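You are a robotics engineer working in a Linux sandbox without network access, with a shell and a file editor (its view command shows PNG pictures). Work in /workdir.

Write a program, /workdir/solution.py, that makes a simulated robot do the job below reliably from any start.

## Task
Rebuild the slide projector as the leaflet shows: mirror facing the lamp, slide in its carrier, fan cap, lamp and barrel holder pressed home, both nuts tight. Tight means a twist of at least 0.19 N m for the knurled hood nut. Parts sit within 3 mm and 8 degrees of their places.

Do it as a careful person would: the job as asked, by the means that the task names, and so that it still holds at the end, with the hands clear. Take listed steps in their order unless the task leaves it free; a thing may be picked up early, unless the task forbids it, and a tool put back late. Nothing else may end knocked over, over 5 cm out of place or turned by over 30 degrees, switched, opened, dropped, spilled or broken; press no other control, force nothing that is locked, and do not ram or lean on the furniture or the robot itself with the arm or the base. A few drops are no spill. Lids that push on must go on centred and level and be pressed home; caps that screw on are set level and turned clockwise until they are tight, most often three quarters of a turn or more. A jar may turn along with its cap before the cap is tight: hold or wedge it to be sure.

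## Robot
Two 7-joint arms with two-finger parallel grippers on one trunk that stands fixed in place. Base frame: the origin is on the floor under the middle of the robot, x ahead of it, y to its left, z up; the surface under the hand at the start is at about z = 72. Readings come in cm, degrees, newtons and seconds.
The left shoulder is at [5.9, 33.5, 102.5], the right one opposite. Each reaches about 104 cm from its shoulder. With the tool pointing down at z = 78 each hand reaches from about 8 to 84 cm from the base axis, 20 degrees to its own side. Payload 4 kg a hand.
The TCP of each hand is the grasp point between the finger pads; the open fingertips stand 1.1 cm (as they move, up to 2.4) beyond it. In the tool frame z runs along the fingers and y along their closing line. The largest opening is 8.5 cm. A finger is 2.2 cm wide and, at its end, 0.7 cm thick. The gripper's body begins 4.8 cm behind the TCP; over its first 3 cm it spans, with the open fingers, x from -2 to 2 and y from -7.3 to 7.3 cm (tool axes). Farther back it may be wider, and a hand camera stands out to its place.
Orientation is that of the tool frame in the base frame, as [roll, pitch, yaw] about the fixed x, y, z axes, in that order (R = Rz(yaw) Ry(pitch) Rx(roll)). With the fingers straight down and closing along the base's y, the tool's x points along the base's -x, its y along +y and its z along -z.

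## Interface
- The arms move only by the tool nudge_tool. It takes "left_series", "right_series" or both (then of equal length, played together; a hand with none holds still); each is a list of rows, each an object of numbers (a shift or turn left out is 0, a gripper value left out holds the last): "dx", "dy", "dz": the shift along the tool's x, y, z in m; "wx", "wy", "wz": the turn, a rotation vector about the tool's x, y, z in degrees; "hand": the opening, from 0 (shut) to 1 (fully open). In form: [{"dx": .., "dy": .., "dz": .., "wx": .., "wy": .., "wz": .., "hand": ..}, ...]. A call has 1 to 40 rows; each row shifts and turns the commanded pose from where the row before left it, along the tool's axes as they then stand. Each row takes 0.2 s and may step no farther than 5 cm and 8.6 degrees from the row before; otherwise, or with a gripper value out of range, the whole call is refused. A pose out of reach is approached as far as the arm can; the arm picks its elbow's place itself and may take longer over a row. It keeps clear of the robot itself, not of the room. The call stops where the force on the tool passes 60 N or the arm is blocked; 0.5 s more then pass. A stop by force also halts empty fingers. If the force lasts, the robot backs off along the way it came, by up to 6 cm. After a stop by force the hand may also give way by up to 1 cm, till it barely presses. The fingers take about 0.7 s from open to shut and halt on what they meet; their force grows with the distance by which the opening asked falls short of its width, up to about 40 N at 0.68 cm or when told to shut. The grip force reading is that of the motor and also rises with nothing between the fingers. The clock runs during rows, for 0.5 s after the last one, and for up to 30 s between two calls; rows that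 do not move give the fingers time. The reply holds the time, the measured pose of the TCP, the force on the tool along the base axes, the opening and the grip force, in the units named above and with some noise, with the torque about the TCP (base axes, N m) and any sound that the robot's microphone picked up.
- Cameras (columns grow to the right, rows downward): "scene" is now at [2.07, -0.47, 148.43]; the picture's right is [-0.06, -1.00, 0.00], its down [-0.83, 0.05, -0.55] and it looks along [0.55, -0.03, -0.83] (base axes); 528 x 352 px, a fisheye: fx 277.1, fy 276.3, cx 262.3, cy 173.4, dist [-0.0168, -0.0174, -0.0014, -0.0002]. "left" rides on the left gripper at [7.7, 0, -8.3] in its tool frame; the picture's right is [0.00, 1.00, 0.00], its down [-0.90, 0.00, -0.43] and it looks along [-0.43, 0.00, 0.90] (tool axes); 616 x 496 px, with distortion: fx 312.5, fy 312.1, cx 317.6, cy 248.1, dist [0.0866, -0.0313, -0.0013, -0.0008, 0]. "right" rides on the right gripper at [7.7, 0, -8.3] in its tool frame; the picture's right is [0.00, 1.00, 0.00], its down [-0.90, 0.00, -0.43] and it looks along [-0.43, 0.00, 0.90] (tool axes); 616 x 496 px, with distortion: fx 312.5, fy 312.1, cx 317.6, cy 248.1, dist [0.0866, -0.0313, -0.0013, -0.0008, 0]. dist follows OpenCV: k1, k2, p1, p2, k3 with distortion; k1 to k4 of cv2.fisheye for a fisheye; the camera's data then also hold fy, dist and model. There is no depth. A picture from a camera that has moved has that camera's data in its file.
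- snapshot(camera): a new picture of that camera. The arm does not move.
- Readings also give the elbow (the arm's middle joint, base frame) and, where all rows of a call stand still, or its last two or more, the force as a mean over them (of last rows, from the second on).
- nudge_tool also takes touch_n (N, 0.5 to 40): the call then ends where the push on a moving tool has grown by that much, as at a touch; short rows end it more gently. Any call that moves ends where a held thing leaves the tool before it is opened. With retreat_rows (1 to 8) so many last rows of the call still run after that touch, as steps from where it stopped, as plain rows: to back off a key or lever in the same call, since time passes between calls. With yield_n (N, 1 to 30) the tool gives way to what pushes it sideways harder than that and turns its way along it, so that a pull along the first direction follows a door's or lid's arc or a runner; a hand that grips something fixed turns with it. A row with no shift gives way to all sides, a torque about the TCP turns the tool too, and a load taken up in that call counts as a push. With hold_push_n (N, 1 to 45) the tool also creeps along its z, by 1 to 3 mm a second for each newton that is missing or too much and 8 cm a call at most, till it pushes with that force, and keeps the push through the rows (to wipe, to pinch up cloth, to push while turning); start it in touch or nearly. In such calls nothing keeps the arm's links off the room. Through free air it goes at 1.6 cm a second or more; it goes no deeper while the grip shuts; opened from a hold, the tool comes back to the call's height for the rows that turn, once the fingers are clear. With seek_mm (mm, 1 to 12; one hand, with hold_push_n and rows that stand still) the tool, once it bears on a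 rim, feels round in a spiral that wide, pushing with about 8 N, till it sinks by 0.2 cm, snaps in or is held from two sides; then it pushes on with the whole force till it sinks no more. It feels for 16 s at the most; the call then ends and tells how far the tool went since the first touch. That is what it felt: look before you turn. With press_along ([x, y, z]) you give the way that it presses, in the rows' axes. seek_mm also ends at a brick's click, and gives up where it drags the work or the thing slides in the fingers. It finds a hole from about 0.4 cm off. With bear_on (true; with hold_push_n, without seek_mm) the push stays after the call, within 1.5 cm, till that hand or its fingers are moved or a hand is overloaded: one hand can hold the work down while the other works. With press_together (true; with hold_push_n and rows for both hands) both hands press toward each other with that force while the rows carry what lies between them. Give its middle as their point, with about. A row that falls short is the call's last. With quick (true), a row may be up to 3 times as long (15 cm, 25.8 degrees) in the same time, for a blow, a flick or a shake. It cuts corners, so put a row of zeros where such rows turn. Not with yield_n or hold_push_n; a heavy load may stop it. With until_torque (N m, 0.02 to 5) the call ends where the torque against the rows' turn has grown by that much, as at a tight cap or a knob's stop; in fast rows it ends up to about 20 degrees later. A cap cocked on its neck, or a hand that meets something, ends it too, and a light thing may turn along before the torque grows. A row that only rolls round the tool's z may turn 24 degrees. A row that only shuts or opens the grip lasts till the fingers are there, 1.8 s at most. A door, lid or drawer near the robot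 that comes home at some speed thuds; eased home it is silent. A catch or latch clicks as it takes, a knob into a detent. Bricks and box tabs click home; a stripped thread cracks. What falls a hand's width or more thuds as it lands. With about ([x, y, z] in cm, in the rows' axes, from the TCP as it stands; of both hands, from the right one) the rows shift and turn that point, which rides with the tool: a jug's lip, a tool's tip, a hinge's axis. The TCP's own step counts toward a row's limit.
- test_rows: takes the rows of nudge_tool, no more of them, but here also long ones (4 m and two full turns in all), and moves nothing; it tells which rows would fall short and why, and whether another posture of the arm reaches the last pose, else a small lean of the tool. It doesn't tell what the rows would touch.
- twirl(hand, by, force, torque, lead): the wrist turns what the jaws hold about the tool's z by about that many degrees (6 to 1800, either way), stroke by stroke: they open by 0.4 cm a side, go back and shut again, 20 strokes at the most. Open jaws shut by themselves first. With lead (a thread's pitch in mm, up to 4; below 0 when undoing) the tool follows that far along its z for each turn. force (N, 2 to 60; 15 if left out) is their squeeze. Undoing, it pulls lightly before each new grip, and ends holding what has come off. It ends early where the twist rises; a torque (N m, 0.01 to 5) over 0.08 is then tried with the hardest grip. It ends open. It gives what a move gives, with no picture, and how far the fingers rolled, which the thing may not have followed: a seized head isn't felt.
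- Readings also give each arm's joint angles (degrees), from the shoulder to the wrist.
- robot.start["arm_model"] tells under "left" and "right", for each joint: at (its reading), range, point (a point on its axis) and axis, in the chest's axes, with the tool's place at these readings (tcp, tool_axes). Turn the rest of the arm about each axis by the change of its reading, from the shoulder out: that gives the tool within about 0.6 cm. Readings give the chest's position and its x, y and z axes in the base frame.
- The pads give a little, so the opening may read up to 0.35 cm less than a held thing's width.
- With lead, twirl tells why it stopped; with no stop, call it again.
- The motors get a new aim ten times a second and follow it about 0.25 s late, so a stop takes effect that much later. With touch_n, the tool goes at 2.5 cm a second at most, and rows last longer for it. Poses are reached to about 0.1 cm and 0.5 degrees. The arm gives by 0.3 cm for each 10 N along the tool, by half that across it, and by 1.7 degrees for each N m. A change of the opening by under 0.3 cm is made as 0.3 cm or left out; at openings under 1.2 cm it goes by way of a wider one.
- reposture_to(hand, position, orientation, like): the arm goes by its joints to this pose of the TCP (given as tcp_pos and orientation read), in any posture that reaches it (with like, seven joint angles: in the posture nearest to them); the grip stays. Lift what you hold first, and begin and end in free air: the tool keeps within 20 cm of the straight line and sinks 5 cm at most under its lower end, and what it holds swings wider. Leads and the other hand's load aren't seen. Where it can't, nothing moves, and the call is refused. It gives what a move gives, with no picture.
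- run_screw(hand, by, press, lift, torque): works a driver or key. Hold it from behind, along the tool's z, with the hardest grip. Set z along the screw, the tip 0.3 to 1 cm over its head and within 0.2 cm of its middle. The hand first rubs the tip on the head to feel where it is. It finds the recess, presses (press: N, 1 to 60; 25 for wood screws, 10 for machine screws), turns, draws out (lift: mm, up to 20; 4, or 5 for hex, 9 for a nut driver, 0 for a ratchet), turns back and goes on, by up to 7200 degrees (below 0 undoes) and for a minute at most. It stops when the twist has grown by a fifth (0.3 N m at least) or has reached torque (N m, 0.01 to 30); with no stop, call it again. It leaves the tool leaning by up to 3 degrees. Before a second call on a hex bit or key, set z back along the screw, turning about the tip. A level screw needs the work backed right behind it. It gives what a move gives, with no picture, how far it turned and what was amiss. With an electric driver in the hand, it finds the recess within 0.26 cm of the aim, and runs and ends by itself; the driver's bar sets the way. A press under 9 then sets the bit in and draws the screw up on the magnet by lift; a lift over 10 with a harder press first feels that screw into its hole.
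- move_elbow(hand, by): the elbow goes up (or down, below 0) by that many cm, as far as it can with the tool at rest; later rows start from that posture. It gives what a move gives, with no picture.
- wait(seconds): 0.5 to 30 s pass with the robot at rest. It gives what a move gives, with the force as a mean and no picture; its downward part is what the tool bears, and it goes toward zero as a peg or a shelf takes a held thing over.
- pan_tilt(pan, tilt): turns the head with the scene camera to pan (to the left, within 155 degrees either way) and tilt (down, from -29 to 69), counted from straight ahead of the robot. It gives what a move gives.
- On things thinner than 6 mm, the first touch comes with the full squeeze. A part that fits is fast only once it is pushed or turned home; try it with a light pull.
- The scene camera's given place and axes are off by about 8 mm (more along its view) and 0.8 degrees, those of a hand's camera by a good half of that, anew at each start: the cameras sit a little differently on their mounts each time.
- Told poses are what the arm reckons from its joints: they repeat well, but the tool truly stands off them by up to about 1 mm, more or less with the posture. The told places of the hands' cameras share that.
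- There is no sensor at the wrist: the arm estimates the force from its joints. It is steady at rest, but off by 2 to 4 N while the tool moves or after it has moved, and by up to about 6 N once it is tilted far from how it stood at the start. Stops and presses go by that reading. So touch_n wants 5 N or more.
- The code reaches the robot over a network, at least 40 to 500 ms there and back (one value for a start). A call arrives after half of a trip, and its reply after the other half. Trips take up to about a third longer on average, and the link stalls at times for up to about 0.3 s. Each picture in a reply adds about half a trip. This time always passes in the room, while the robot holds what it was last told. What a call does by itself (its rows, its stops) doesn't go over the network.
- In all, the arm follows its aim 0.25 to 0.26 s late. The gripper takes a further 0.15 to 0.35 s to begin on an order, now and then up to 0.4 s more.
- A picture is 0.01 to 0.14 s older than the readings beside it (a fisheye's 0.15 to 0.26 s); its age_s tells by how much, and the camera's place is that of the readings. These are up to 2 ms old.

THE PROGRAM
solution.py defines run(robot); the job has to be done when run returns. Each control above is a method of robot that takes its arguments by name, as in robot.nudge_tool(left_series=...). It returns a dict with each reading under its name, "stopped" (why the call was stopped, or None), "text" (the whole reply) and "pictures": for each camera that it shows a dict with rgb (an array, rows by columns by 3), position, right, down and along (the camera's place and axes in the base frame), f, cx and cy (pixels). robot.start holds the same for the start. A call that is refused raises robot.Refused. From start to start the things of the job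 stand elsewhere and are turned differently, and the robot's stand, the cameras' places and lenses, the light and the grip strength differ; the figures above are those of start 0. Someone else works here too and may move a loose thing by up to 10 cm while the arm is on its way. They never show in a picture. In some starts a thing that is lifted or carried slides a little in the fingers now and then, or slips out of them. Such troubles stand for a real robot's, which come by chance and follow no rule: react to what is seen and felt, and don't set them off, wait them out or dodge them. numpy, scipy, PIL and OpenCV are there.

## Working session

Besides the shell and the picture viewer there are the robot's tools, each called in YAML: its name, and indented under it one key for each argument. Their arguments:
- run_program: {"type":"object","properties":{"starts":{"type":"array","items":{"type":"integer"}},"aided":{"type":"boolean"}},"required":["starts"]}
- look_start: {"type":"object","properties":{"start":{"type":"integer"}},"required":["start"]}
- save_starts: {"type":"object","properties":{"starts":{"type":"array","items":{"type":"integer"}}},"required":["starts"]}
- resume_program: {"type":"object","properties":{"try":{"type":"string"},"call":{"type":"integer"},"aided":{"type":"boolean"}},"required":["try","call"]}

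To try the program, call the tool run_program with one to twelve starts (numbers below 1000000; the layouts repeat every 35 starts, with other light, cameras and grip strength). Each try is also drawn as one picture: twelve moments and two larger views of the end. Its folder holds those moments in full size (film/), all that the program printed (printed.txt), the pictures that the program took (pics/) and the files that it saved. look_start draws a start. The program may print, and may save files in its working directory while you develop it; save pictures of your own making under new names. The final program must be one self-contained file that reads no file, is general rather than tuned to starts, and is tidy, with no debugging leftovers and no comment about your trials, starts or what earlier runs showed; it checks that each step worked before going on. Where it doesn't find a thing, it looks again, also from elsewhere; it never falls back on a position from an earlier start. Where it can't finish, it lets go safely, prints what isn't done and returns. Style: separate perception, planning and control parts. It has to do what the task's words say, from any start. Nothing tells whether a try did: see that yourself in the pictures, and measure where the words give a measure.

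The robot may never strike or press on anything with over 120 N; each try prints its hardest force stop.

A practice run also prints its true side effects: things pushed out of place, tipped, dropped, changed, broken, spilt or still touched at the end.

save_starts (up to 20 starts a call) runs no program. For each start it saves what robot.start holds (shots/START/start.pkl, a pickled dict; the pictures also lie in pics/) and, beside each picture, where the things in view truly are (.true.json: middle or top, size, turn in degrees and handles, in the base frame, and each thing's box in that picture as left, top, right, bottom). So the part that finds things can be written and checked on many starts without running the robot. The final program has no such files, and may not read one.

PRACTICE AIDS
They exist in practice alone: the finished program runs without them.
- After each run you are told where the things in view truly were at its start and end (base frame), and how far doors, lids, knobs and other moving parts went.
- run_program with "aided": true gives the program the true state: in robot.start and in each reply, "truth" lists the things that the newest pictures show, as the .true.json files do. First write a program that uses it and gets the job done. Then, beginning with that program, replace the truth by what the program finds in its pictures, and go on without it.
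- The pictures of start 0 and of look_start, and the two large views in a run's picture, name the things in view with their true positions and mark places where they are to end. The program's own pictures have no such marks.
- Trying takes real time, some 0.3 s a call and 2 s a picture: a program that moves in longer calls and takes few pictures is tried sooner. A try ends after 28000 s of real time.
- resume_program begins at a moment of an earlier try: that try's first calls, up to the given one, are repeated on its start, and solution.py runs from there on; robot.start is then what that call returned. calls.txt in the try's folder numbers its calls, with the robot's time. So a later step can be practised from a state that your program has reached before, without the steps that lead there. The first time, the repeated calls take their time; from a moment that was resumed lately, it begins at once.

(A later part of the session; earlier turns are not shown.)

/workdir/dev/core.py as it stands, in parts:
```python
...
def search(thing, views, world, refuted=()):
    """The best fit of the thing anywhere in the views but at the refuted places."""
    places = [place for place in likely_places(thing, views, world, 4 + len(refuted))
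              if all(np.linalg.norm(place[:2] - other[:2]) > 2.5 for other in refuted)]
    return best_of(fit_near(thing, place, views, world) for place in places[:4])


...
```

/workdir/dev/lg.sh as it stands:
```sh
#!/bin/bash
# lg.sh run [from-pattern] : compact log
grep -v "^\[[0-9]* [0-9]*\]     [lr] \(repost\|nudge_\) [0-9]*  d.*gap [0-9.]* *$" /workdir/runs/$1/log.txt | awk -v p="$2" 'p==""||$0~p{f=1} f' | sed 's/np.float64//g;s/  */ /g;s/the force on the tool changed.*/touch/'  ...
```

View /workdir/runs/029_start143/film.png

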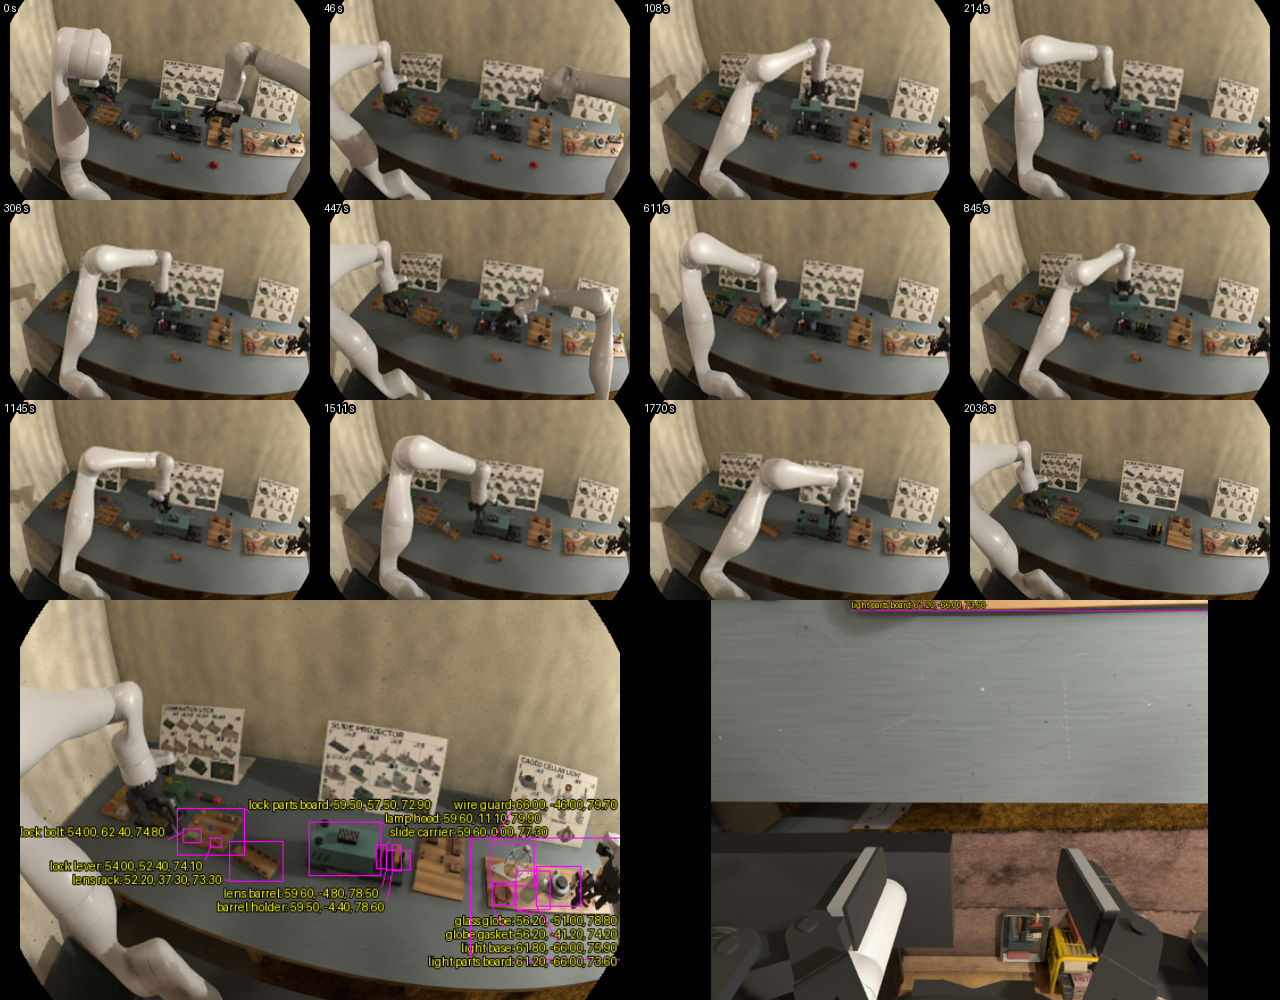

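```bash
cd /workdir && dev/lg.sh 029_start143 '== hood' 190 | head -42; echo; dev/lg.sh 029_start138 '== hood' 190 | head -30
```

```text
[351 772] == hood real 558
[357 784] refine [354, 357] sup 0.75 seen 3105 col 0.74 ft 1.0 m 0.81 [ 0.02 0.06 -0.02 0.22 -0. 0.07]
[357 784] near sup 0.75 seen 3112 col 0.74 ft 1.0 m 0.81 [73.35 17.71 72.05 -0.02 -0.11 97.63]
[357 784] refine [354, 357] sup 0.86 seen 256 col -0.45 ft 1.0 m 0.04 [-0. 0.03 0.04 -0.79 0.42 -0.09]
[357 784] near sup 0.00 seen 0 col 0.00 ft 1.0 m 0.00 None
[357 784] located hood [73.34 17.71 72.05 0. 0. 97.63] off goal [13.83 6.59 -2.95] 172.4 
[357 784] plan True ('left', (1.0), (5.6), 'lean 0 cam -0.0 hd 8', 'lean 0 cam +0.0 hd -180')
[357 784] - grasp
[360 794] refine [360] sup 0.75 seen 1704 col 0.74 ft 1.0 m 0.80 [-0.02 -0.02 0.03 -0.13 -0.06 0.08]
[362 799] l nudge_ 4 {'touch_n': 12} d [-0.06 -0.01 -4.82] miss [-0.04 -0.01 -0.01 0.09 0.11 -0.11] F [ 1. -0.1 4.5] gap 6.8 
[363 801] l nudge_ 5 {'touch_n': 7} d [-0.03 0. -1.21] miss [-0.07 -0.01 -0.02 0.09 0.11 -0.11] F [ 2.2 -0.9 2.5] gap 6.8 
[365 805] l nudge_ 3 {'touch_n': 14} d [0.03 0.02 3.98] miss [-0.04 -0.01 0.01 0.09 0.11 -0.11] F [ 0.5 -0.4 -0.7] gap 5.6 
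[367 806] hand v367 sup 0.67 seen 2043 col 0.00 ft 1.0 m 0.32 [ 0.07 -0. 0.04 0.2 0.14 0.02] 
[367 806] - insert
[368 809] l nudge_ 3 d [-0.06 -0.05 10.55] miss [-0.06 -0.05 0.02 0.01 -0.1 0.1 ] F [ 0.2 -0.8 2. ] gap 0.0 the held thing left the tool; the commanded pose is now the 
[368 809] !! SETBACK the hood slipped from the fingers
[368 809] - clear_hand
[370 812] l nudge_ 3 d [-0.08 0.03 1.57] miss [-0.08 0.04 -2.42 -0.17 -0.22 -0.1 ] F [ 2.5 -1.1 2.3] gap 6.36 left hand out of reach, approached as far as the arm can=row 2 (row 2: joint 4 a
[370 812] == hood real 575
[377 823] refine [374, 377] sup 0.17 seen 3026 col 0.58 ft 1.0 m 0.17 [ 0.05 0.02 -0.26 -1.37 0.01 0.29]
[377 823] near sup 0.73 seen 2937 col 0.80 ft 1.0 m 0.79 [ 73.59 19.01 72.09 -0.03 0.09 105.73]
[377 823] located hood [ 73.6 19.01 72.09 -0. 0. 105.73] off goal [14.08 7.9 -2.91] 164.3 
[377 823] plan True ('left', (1.0), (5.6), 'lean 0 cam -0.0 hd 16', 'lean 0 cam +0.0 hd -180')
[377 823] - grasp
[380 834] refine [380] sup 0.73 seen 1701 col 0.73 ft 1.0 m 0.78 [ 0.01 0.02 0.02 -0.12 -0.13 0.06]
[382 839] l nudge_ 4 {'touch_n': 12} d [-0.01 0.07 -4.83] miss [-0.05 0.07 -0.03 -0.03 0.1 0.01] F [ 1.3 -1.2 3.4] gap 6.83 
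[383 841] l nudge_ 5 {'touch_n': 7} d [ 0.03 -0.02 -1.18] miss [-0.02 0.05 -0.01 -0.12 0.07 0.01] F [ 1.3 -0.1 2.1] gap 6.83 
[385 845] l nudge_ 3 {'touch_n': 14} d [0. 0.08 4.06] miss [-0.04 0.03 0.08 -0.03 0.1 0.01] F [ 1.6 0. -0.1] gap 5.6 
[387 846] hand v387 sup 0.63 seen 2010 col 0.00 ft 1.0 m 0.31 [ 0.06 -0.01 0.03 0.22 0.22 0.08] 
[387 846] - insert
[391 859] hand v391 sup 0.67 seen 2019 col 0.00 ft 1.0 m 0.32 [ 0.02 -0. 0.01 0.19 0.04 0.04] 
[391 859] base sup 0.71 seen 962 col 0.00 ft 1.0 m 0.33 [ 0. 0. -0. -0. 0. 0.03]
[392 862] l nudge_ 2 {'touch_n': 12} d [ 0.01 0. -2.8 ] miss [ 0.02 0.06 -0.02 -0.14 0.03 0.01] F [ 0.4 -2.6 1.4] gap 5.6 
[394 863] hand v394 sup 0.69 seen 2085 col 0.00 ft 1.0 m 0.34 [-0. -0. -0. 0.15 -0.01 0.02] 
[394 863] base sup 0.73 seen 1895 col 0.00 ft 1.0 m 0.35 [-0.01 -0. -0.01 0. 0. -0.05]
[396 872] l nudge_ 34 {'touch_n': 7} d [ 0.11 0.01 -8.05] miss [ 0.06 0.05 0.41 -0.39 0.02 -0.16] F [ 0.6 -1.2 6.6] gap 5.6 
[397 873] part in base frame [-4.29 0.07 3.11 -0.02 -0.29 -0.16]
[397 873] - let_go
[399 877] == hood real 601
[406 892] base sup 0.74 seen 2872 col 0.00 ft 1.0 m 0.36 [ 0.01 0. -0.04 0. -0. -0.07]
[406 892] located hood [ 59.57 11.09 75.07 0. -0. -90.11] off goal [ 0.04 -0.04 0.12] 0.1 
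[406 892] == hood nut real 606

[334 724] == hood real 518
[340 737] refine [337, 340] sup 0.69 seen 3148 col 0.76 ft 1.0 m 0.74 [-0.08 0.03 0.06 0.16 0.76 0.21]
[340 737] near sup 0.69 seen 3152 col 0.76 ft 1.0 m 0.74 [ 76.04 27.35 72.14 -0.04 0.03 -83.27]
[340 737] located hood [ 76.04 27.35 72.14 -0. 0. -83.27] off goal [16.54 21.31 -2.93] 6.7 
[340 737] plan True ('left', (1.2), (5.6), 'lean 0 cam -0.0 hd 7', 'lean 0 cam -0.0 hd 0')
[340 737] - grasp
[343 747] refine [343] sup 0.73 seen 1745 col 0.75 ft 1.0 m 0.77 [ 0.01 0.01 0.01 -0.05 -0.16 -0.01]
[345 752] l nudge_ 4 {'touch_n': 12} d [-0.04 -0.01 -4.88] miss [-0.04 -0.02 -0.07 -0.09 -0.11 0.09] F [0.3 0.3 0. ] gap 6.84 
[346 754] l nudge_ 5 {'touch_n': 7} d [ 0.07 0. -1.18] miss [ 0.03 -0.02 -0.05 -0.08 -0.21 0.09] F [ 0.7 0.7 -0.2] gap 6.84 
[347 756] !! SETBACK the hood is not in the fingers
[347 756] - clear_hand
[349 760] == hood real 530
[356 772] refine [353, 356] sup 0.09 seen 3200 col -0.43 ft 1.0 m 0.01 [-0.17 0.1 0.31 1.9 0.88 -1.49]
[356 772] near sup 0.74 seen 2499 col 0.81 ft 1.0 m 0.79 [ 81.23 35.49 72.15 -0.04 -0.19 -84.06]
[356 772] located hood [ 81.22 35.51 72.15 0. 0. -84.06] off goal [21.73 29.47 -2.92] 5.9 
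[356 772] plan True ('left', (2.6), (5.6), 'lean 15 cam -0.3 hd -174', 'lean 15 cam -0.3 hd -180')
[356 772] - grasp
[359 780] refine [359] sup 0.63 seen 1895 col 0.80 ft 1.0 m 0.67 [ 0.02 0.02 0.02 -0.01 -0.1 -0.02]
[361 784] l nudge_ 4 {'touch_n': 12} d [ 0.02 -0.02 -4.77] miss [-0.04 -0.05 -0. -0. -0. -0.01] F [0.7 0.7 0.7] gap 6.84 
[362 786] l nudge_ 5 {'touch_n': 7} d [ 0.03 0.07 -1.2 ] miss [-0.01 0.02 -0. -0. -0. -0.01] F [ 0.4 0.5 -0.1] gap 6.84 
[364 792] l nudge_ 4 {'touch_n': 14} d [ 0.02 -0.02 5.99] miss [ 0.01 -0.03 0.02 -0.1 -0.01 -0.04] F [ 0.3 0.5 -2.8] gap 5.6 
[366 793] hand v366 sup 0.63 seen 1958 col 0.00 ft 1.0 m 0.31 [ 0.02 -0.02 0.02 -0.18 -0.11 -0.08] 
[366 793] - insert
[370 800] hand v370 sup 0.66 seen 1996 col 0.00 ft 1.0 m 0.32 [ 0.02 -0.04 0. -0.19 0.14 -0.03] 
[370 800] base sup 0.67 seen 1730 col 0.00 ft 1.0 m 0.33 [ 0.03 -0.05 -0. -0. -0. -0.05]
[371 802] l nudge_ 2 {'touch_n': 12} d [ 0.01 0.07 -2.8 ] miss [ 0. 0.04 -0.04 -0.21 0.12 0.07] F [-0.1 -0.6 -2.3] gap 5.6 
[373 803] hand v373 sup 0.67 seen 1996 col 0.00 ft 1.0 m 0.32 [ 0. 0.01 -0. -0.06 0.01 -0.01] 
[373 803] base sup 0.68 seen 3207 col 0.00 ft 1.0 m 0.34 [ 0.01 0.01 0. -0. -0. 0.01]
[375 813] l nudge_ 34 {'touch_n': 7} d [ 0.03 -0.12 -8.03] miss [ 0.03 -0.11 0.44 0.04 0.22 0.24] F [ 0.4 -1.9 -1.9] gap 5.6 touch
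[376 814] part in base frame [-4.16 -0. 3.16 -0.32 0.04 0.14]
```

```bash
cd /workdir && for d in runs/02[3-9]_*; do awk -v d=$d '/\] == /{s=$0;sub(/.*== /,"",s);sub(/ real.*/,"",s)} /- insert/{ins=1} /- let_go|SETBACK/{ins=0} s=="lamp"&&ins&&/hold_push_n.: 14/{n++} END{printf "%s:%d ", substr(d,6,3) substr(d,15), n}' $d/log.txt; done; echo; cat dev/drops.py
```

```text
02311:0 02312:1 02313:5 02314:1 02315:2 02316:6 0233:0 0234:1 0237:1 0238:1 02411:0 02417:1 02418:5 02419:5 02420:31 02421:0 02422:1 02423:3 02424:6 02425:9 02511:0 0260:1 02626:1 02627:1 02628:1 02629:1 02630:1 02631:1 02632:4 02633:1 02634:6 0271:1 02710:0 0272:5 02720:1 02726:2 02727:1 02728:5 02729:1 02731:1 0275:1 0276:1 0279:14 0285:0 029135:1 029136:1 029137:8 029138:1 029139:1 029140:6 029141:6 029142:1 029143:1 029144:1 029145:17 029146:1 
import glob,re,sys,collections
tot=collections.Counter()
for f in sorted(sum((glob.glob(f'/workdir/runs/{p}*/log.txt') for p in sys.argv[1:]),[])):
    kind=plan=None;lost=False
    for l in open(f):
        m=re.search(r'== (.*) real',l)
        if m: kind=m[1]
        if ' plan ' in l: plan=re.sub(r'np.float64|\'','',l.split(' plan ')[1].strip());lost=False;tot[kind]+=1
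        if not lost and ('left the tool' in l or 'not in the fingers' in l):
            lost=True;print(f.split('/')[3],l.split(']')[0][1:],kind,plan,'|',' '.join(l.split(']')[1].split()[:3]))
print(tot)
```

```bash
cd /workdir && cat > dev/t16.py <<'EOF'
import glob,re,sys,numpy as np
np.set_printoptions(suppress=True,linewidth=200,precision=2)
for f in sorted(sum((glob.glob(f'/workdir/runs/{p}*/log.txt') for p in sys.argv[1:]),[])):
    kind=None;ins=False;tries=[];last=None;plan=''
    for l in open(f):
        m=re.search(r'== (.*) real',l)
        if m: kind=m[1]
        if kind!='lamp': continue
        if ' plan ' in l: plan=re.sub(r'np.float64|[\'(),]','',l.split(' plan ')[1].strip())
        if '- insert' in l: ins=True;tries=[]
        if 'part in base frame' in l: last=np.array(l.split('frame [')[1].split(']')[0].split(),float)
        if ins and "'hold_push_n': 14" in l:
            d=float(l.split(' d [')[1].split(']')[0].split()[2]); tries.append((last[0]+3.4,last[1],(last[5]+90)%180-90,last[2]-4.31+d))
        if ins and ('- let_go' in l or 'SETBACK' in l):
            ins=False
            print(f.split('/')[3][:3]+f.split('start')[1].split('/')[0].rjust(4),len(tries),'final',np.array([last[0]+3.4,last[1],(last[5]+90)%180-90]) if 'let_go' in l else 'FAIL',plan[5:])
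            if len(tries)>1: print('      ',' | '.join('%.2f %.2f %.0f: %.2f'%t for t in tries))
EOF
python3 dev/t16.py 026 027 029
```

```text
026   0 1 final [-0.05  0.02  0.4 ] right 9.2 2.3 lean 32 cam -0.5 hd 158 lean 60 cam +0.9 hd 100
026  26 1 final [-0.09  0.03  0.3 ] right 8.6 2.3 lean 30 cam -0.5 hd 179 lean 60 cam +0.9 hd 100
026  27 0 final FAIL right 6.7 2.3 lean 30 cam +0.5 hd -134 lean 60 cam -0.9 hd -50
026  27 1 final [-0.12  0.04  0.34] right 8.7 2.3 lean 32 cam -0.5 hd 55 lean 60 cam +0.9 hd 90
026  28 1 final [-0.06  0.04  0.  ] right 5.8 2.3 lean 45 cam +0.7 hd 92 lean 45 cam -0.7 hd -90
026  29 1 final [-0.04  0.08  0.  ] right 11.0 2.3 lean 35 cam +0.5 hd 170 lean 60 cam -0.9 hd -120
026  30 1 final [-0.09  0.07  0.05] right 7.9 2.3 lean 45 cam +0.7 hd -178 lean 45 cam -0.7 hd -100
026  31 1 final [-0.02  0.04  0.22] right 6.6 2.3 lean 45 cam +0.7 hd -178 lean 45 cam -0.7 hd -100
026  32 4 final [-0.12  0.01  5.22] right 7.2 2.3 lean 45 cam +0.7 hd 9 lean 45 cam -0.7 hd -90
       0.02 -0.01 0: 0.90 | -0.11 -0.10 0: 0.84 | 0.10 0.02 -0: 1.02 | -0.06 0.02 5: 0.51
026  33 1 final [-0.21  0.07  0.23] right 7.3 2.3 lean 45 cam +0.7 hd -27 lean 45 cam -0.7 hd -90
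026  34 6 final [ 0.03 -0.01  0.09] right 6.4 2.3 lean 45 cam +0.7 hd -91 lean 45 cam -0.7 hd -80
       -0.01 0.07 0: 0.72 | -0.09 -0.03 -0: 0.74 | 0.08 0.01 -0: 0.72 | 0.14 0.02 5: 0.73 | -0.05 -0.02 -5: 0.89 | 0.02 -0.08 -0: 0.54
027   1 1 final [-0.07  0.05  0.02] right 6.2 2.3 lean 45 cam +0.7 hd 133 lean 45 cam -0.7 hd -80
027  10 0 final FAIL right 6.2 2.3 lean 45 cam +0.7 hd 86 lean 45 cam -0.7 hd -90
027   2 5 final [-0.12  0.02 -4.51] right 10.7 2.3 lean 30 cam -0.5 hd -171 lean 60 cam +0.9 hd 90
       -0.02 0.01 -0: 0.67 | 0.09 -0.06 -0: 0.66 | -0.20 0.02 0: 0.99 | -0.04 0.04 5: 0.96 | -0.01 -0.09 -5: 0.51
027  20 1 final [-0.11  0.05  0.15] right 5.5 2.3 lean 27 cam +0.5 hd -63 lean 45 cam -0.7 hd -90
027  26 2 final [ 0.01 -0.01  0.35] right 9.2 2.3 lean 30 cam -0.5 hd -179 lean 60 cam +0.9 hd 80
       -0.07 0.03 1: 0.68 | 0.04 -0.03 0: 0.56
027  27 1 final [-0.18  0.06  0.37] right 6.4 2.3 lean 45 cam +0.7 hd -40 lean 45 cam -0.7 hd -90
027  28 5 final [-0.08  0.05 -4.82] right 5.7 2.3 lean 45 cam +0.7 hd 92 lean 45 cam -0.7 hd -90
       -0.03 0.02 0: 0.92 | -0.04 -0.06 0: 0.90 | 0.18 -0.00 0: 1.02 | -0.11 0.01 5: 0.97 | 0.02 0.05 -5: 0.51
027  29 1 final [-0.07  0.03  0.39] right 8.8 2.3 lean 32 cam -0.5 hd -6 lean 60 cam +0.9 hd 90
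027  31 1 final [0.01 0.05 0.15] right 6.4 2.3 lean 45 cam +0.7 hd 179 lean 45 cam -0.7 hd -80
027   5 1 final [-0.03  0.02  0.27] right 6.2 2.3 lean 45 cam +0.7 hd -106 lean 45 cam -0.7 hd -90
027   6 1 final [-0.06  0.03  0.28] right 8.2 2.3 lean 30 cam -0.5 hd 150 lean 60 cam +0.9 hd 90
027   9 14 final [ 0.01 -0.04 -0.03] right 6.8 2.3 lean 46 cam +0.7 hd -170 lean 45 cam -0.7 hd -90
       -0.03 0.05 -0: 0.69 | -0.10 0.08 -0: 0.70 | 0.20 0.05 0: 0.82 | -0.09 -0.00 5: 1.02 | 0.02 0.03 -5: 0.83 | 0.04 -0.14 -0: 0.70 | -0.05 0.13 0: 0.96 | -0.14 -0.01 5: 0.98 | -0.05 -0.02 -4: 0.87 | 0.14 0.00 5: 1.00 | -0.05 -0.08 -5: 0.96 | -0.17 -0.07 -0: 1.00 | -0.15 0.14 0: 1.00 | 0.20 -0.11 -0: 0.45
029 135 1 final [-0.07  0.04  0.04] right 7.4 2.3 lean 45 cam +0.7 hd -180 lean 45 cam -0.7 hd -100
029 136 1 final [-0.09  0.07  0.3 ] right 6.6 2.3 lean 45 cam +0.7 hd -179 lean 45 cam -0.7 hd -100
029 137 8 final [-0.25  0.03  4.83] right 7.1 2.3 lean 45 cam +0.7 hd 8 lean 45 cam -0.7 hd -90
       -0.11 -0.00 0: 0.81 | -0.20 0.04 0: 0.86 | 0.05 -0.01 -0: 1.04 | 0.04 -0.04 5: 1.04 | -0.07 0.07 -5: 0.96 | 0.00 -0.10 0: 1.03 | -0.14 0.11 -0: 1.03 | -0.21 -0.00 5: 0.55
029 138 1 final [-0.14  0.08  0.24] right 7.4 2.3 lean 45 cam +0.7 hd -27 lean 45 cam -0.7 hd -90
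029 139 1 final [-0.05  0.04 -0.11] right 6.3 2.3 lean 45 cam +0.7 hd -90 lean 45 cam -0.7 hd -100
029 140 6 final [-0.05  0.01  0.21] right 8.9 2.3 lean 31 cam -0.5 hd 157 lean 60 cam +0.9 hd 100
       -0.02 0.02 0: 0.71 | 0.00 -0.00 0: 0.68 | -0.07 0.03 0: 0.74 | -0.01 0.04 4: 1.00 | 0.00 0.07 -5: 1.12 | -0.04 -0.00 -0: 0.58
029 141 6 final [-0.08  0.03 -0.32] right 6.1 2.3 lean 45 cam +0.7 hd 133 lean 45 cam -0.7 hd -90
       -0.01 0.06 -0: 0.67 | -0.12 0.07 0: 0.86 | -0.03 0.06 -0: 0.68 | -0.11 0.05 5: 0.98 | 0.06 -0.01 -4: 0.84 | 0.04 -0.04 -0: 0.48
029 142 1 final [-0.05  0.05  0.57] right 7.8 2.3 lean 47 cam +0.7 hd -167 lean 45 cam -0.7 hd -90
029 143 1 final [-0.08  0.04  0.16] right 7.0 2.3 lean 45 cam +0.7 hd -93 lean 45 cam -0.7 hd -80
029 144 1 final [ 0.01  0.05 -0.07] left 8.0 2.3 lean 45 cam +0.7 hd -94 lean 45 cam -0.7 hd -90
029 145 15 final FAIL right 6.5 2.3 lean 45 cam +0.7 hd -108 lean 45 cam -0.7 hd -90
       -0.09 0.01 0: 0.98 | -0.19 -0.05 0: 0.99 | 0.16 0.05 -0: 0.94 | -0.08 0.04 5: 0.96 | 0.06 -0.04 -5: 0.82 | 0.01 -0.14 -0: 0.97 | -0.01 0.20 -0: 1.00 | -0.14 0.07 5: 0.97 | -0.13 0.04 -5: 0.98 | 0.03 -0.11 5: 0.96 | 0.02 -0.04 -5: 0.81 | -0.19 -0.11 0: 0.97 | -0.17 0.14 0: 0.97 | 0.07 -0.07 0: 0.91 | 0.07 0.16 -0: 0.95
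029 145 2 final [-0.07  0.05  0.79] right 8.8 2.3 lean 45 cam -0.7 hd 142 lean 45 cam +0.7 hd 80
       -0.15 0.07 0: 0.84 | 0.02 -0.06 0: 0.64
029 146 1 final [-0.11  0.15  0.24] right 8.8 2.3 lean 46 cam +0.7 hd -37 lean 45 cam -0.7 hd -130
```

```bash
cd /workdir && grep -l -i "crack" runs/02[3-9]*/log.txt; ls runs/029_start145 | grep -v '^v\|^state'; sed -n '1,6p;300,304p' runs/029_start145/calls.txt | cut -c1-200; ls runs/029_start145/pics | head -5; ls runs/029_start145/film; F='SETBACK|==|located|plan|search|aside|leaning|left the tool'; for a in "145 steel-framed" "145 lens.barrel" "146 lamp" "139 barrel.holder" "143 slide.carrier"; do set -- $a; echo "#### $a"; dev/lg.sh 029_start$1 "== $2" 170 | grep -E "$F" | awk '/SETBACK/{s=1} {print} s&&/plan True/{exit}' | tail -n 12; done
```

```text
calls.txt
film
film.png
log.txt
pics
printed.txt
solution.py
1 6.6 s reposture_to
2 14.2 s reposture_to
3 15.1 s nudge_tool
4 15.2 s snapshot
5 17.4 s nudge_tool
6 18.3 s nudge_tool
300 580.5 s nudge_tool
301 582.4 s nudge_tool
302 584.3 s nudge_tool
303 588.2 s reposture_to
304 589.1 s nudge_tool
000_left.json
000_left.png
000_right.json
000_right.png
000_scene.json
00_0s.png
01_44s.png
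02_94s.png
03_196s.png
04_276s.png
05_406s.png
06_562s.png
07_780s.png
08_1082s.png
09_1412s.png
10_1661s.png
11_1843s.png
#### 145 steel-framed
[423 803] == steel-framed lens real 591
[430 816] located steel-framed lens [ 52.25 23.9 75.75 0. 0. -105.45] off goal [-2.29 30.99 -2.8 ] 15.5 
[430 816] plan True ('left', (0.4), (5.0), 'lean 0 cam -0.0 hd -105', 'lean 0 cam +0.0 hd -90')
[442 833] l repost 0 d [ 1.49 -3.63 0.14] miss [ -0.83 27.38 0.2 -0.1 0.1 -13.59] F [-1.2 -3.5 1.1] gap 1.92 the held thing left the tool; the commanded pose is now the h
[442 833] !! SETBACK the steel-framed lens slipped from the fingers
[444 836] == steel-framed lens real 603
[451 848] located steel-framed lens [50.44 22.63 75.7 -0. 0. 78.68] off goal [-4.1 29.72 -2.85] 168.6 
[451 848] plan True ('left', (0.5), (5.0), 'lean 0 cam -0.0 hd 79', 'lean 0 cam +0.0 hd -90')
#### 145 lens.barrel
[674 1639] == lens barrel real 940
[683 1655] located lens barrel [ 46.58 -7.24 73.96 119.67 6.06 -130.7 ] off goal [-10.94 7.39 -4.26] 85.3 
[683 1655] plan True ('right', (3.0), (3.95), 'lean 5 cam +0.1 hd -175', 'lean 0 cam +0.0 hd -90')
[691 1672] r nudge_ 4 {'touch_n': 14} d [ 0.09 -0.03 4.74] miss [ 0.05 0.02 -0.24 0.04 0. 0.15] F [-1.2 1.5 -0.4] gap 0.0 the held thing left the tool; the commanded pose
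[693 1673] !! SETBACK the lens barrel is not in the fingers
[695 1676] == lens barrel real 956
[704 1692] located lens barrel [ 43.4 -7.53 73.92 118.55 5.27 -129.32] off goal [-14.12 7.05 -4.3 ] 84.4 
[704 1692] plan True ('right', (2.7), (3.95), 'lean 5 cam +0.1 hd -174', 'lean 0 cam +0.0 hd -90')
#### 146 lamp
[125 267] == lamp real 293
[133 282] located lamp [ 56.8 -41.14 73.2 -110.45 29.49 110.44] off goal [ -9.73 -35.18 -5.39] 104.4 
[133 282] plan True ('right', (8.2), (2.3), 'lean 30 cam -0.5 hd 150', 'lean 60 cam +0.9 hd 90')
[142 305] !! SETBACK the lamp is not in the fingers
[144 308] == lamp real 318
[151 320] search lamp sup 0.78 seen 883 col 0.45 ft 1.0 m 0.70 [ 52.52 -36.54 73.24 -66.4 -63.52 1.21]
[157 333] located lamp [ 52.57 -36.55 73.18 -65.59 -61.64 2.39] off goal [-13.59 -30.1 -5.41] 118.4 
[157 333] plan True ('right', (8.8), (2.3), 'lean 46 cam +0.7 hd -37', 'lean 45 cam -0.7 hd -130')
#### 139 barrel.holder
[640 1656] == barrel holder real 943
[648 1669] located barrel holder [ 72.78 -51.74 72.73 -74.75 65.58 74.75] off goal [ 18.03 -25.73 -5.87] 90.2 
[648 1669] plan True ('right', (6.6), (6.36), 'lean 45 cam +0.7 hd -83', 'lean 45 cam -0.7 hd -90')
[661 1689] r nudge_ 5 d [-0.05 -0.04 17.08] miss [-0.05 -0.04 -0.06 -0.21 0.04 0.23] F [ 2.5 -1.3 2.3] gap 2.37 the held thing left the tool; the commanded pose is now th
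[661 1689] !! SETBACK the barrel holder slipped from the fingers
[663 1692] == barrel holder real 956
[670 1704] search barrel holder sup 0.69 seen 968 col 0.30 ft 1.0 m 0.52 [ 72.4 -62.7 72.6 -16.5 84.61 16.25]
[678 1727] located barrel holder [ 72.27 -62.69 72.77 -16.09 88.95 16.09] off goal [ 19.2 -37.69 -5.83] 108.9 
[678 1727] plan False ('right', (6.4), (0.71), 'lean 15 cam +0.3 hd -69', 'lean 15 cam +0.3 hd 90')
[699 1767] == barrel holder real 985
[706 1782] located barrel holder [ 68.12 13. 72.72 -127.08 0.45 127.08] off goal [12.01 37.47 -5.87] 119.7 
[706 1782] plan True ('right', (7.6), (6.36), 'lean 45 cam +0.7 hd -0', 'lean 45 cam -0.7 hd -90')
#### 143 slide.carrier
[545 1536] == slide carrier real 876
[551 1545] located slide carrier [ 41.38 4.3 72.07 0. -0. 157.68] off goal [-18.08 4.28 -2.89] 68.2 
[551 1545] plan True ('left', (1.8), (6.36), 'lean 0 cam -0.0 hd -22', 'lean 0 cam -0.0 hd -90')
[563 1565] l repost 0 d [-0.02 -0.02 -0.04] miss [-17.56 4.59 -0.04 0.26 0.31 68.25] F [ 0.4 -0.3 2.6] gap 1.29 the held thing left the tool; the commanded pose is now th
[563 1565] !! SETBACK the slide carrier slipped from the fingers
[565 1568] == slide carrier real 890
[572 1577] located slide carrier [ 42.15 3.42 72.71 12.31 89.39 -12.31] off goal [-15.17 2.8 -4.47] 111.6 
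[572 1577] plan False ('right', (11.9), (6.36), 'lean 15 cam -0.3 hd -16', 'lean 75 cam +1.0 hd 135')
[593 1634] == slide carrier real 918
[601 1648] located slide carrier [ 41.05 0.5 72.06 0. 0. -44.82] off goal [-18.41 0.48 -2.89] 45.7 
[601 1648] plan True ('right', (2.0), (6.36), 'lean 0 cam +0.0 hd 135', 'lean 0 cam +0.0 hd 90')
```

```bash
cd /workdir && ls runs/029_start145/pics | wc -l; ls runs/029_start145/pics | tail -5; du -sh runs; df -h /workdir | tail -1
```

```text
320
817_right.png
836_right.json
836_right.png
839_right.json
839_right.png
8.6G	runs
/dev/vda        252G   11G   72G  13% /
```

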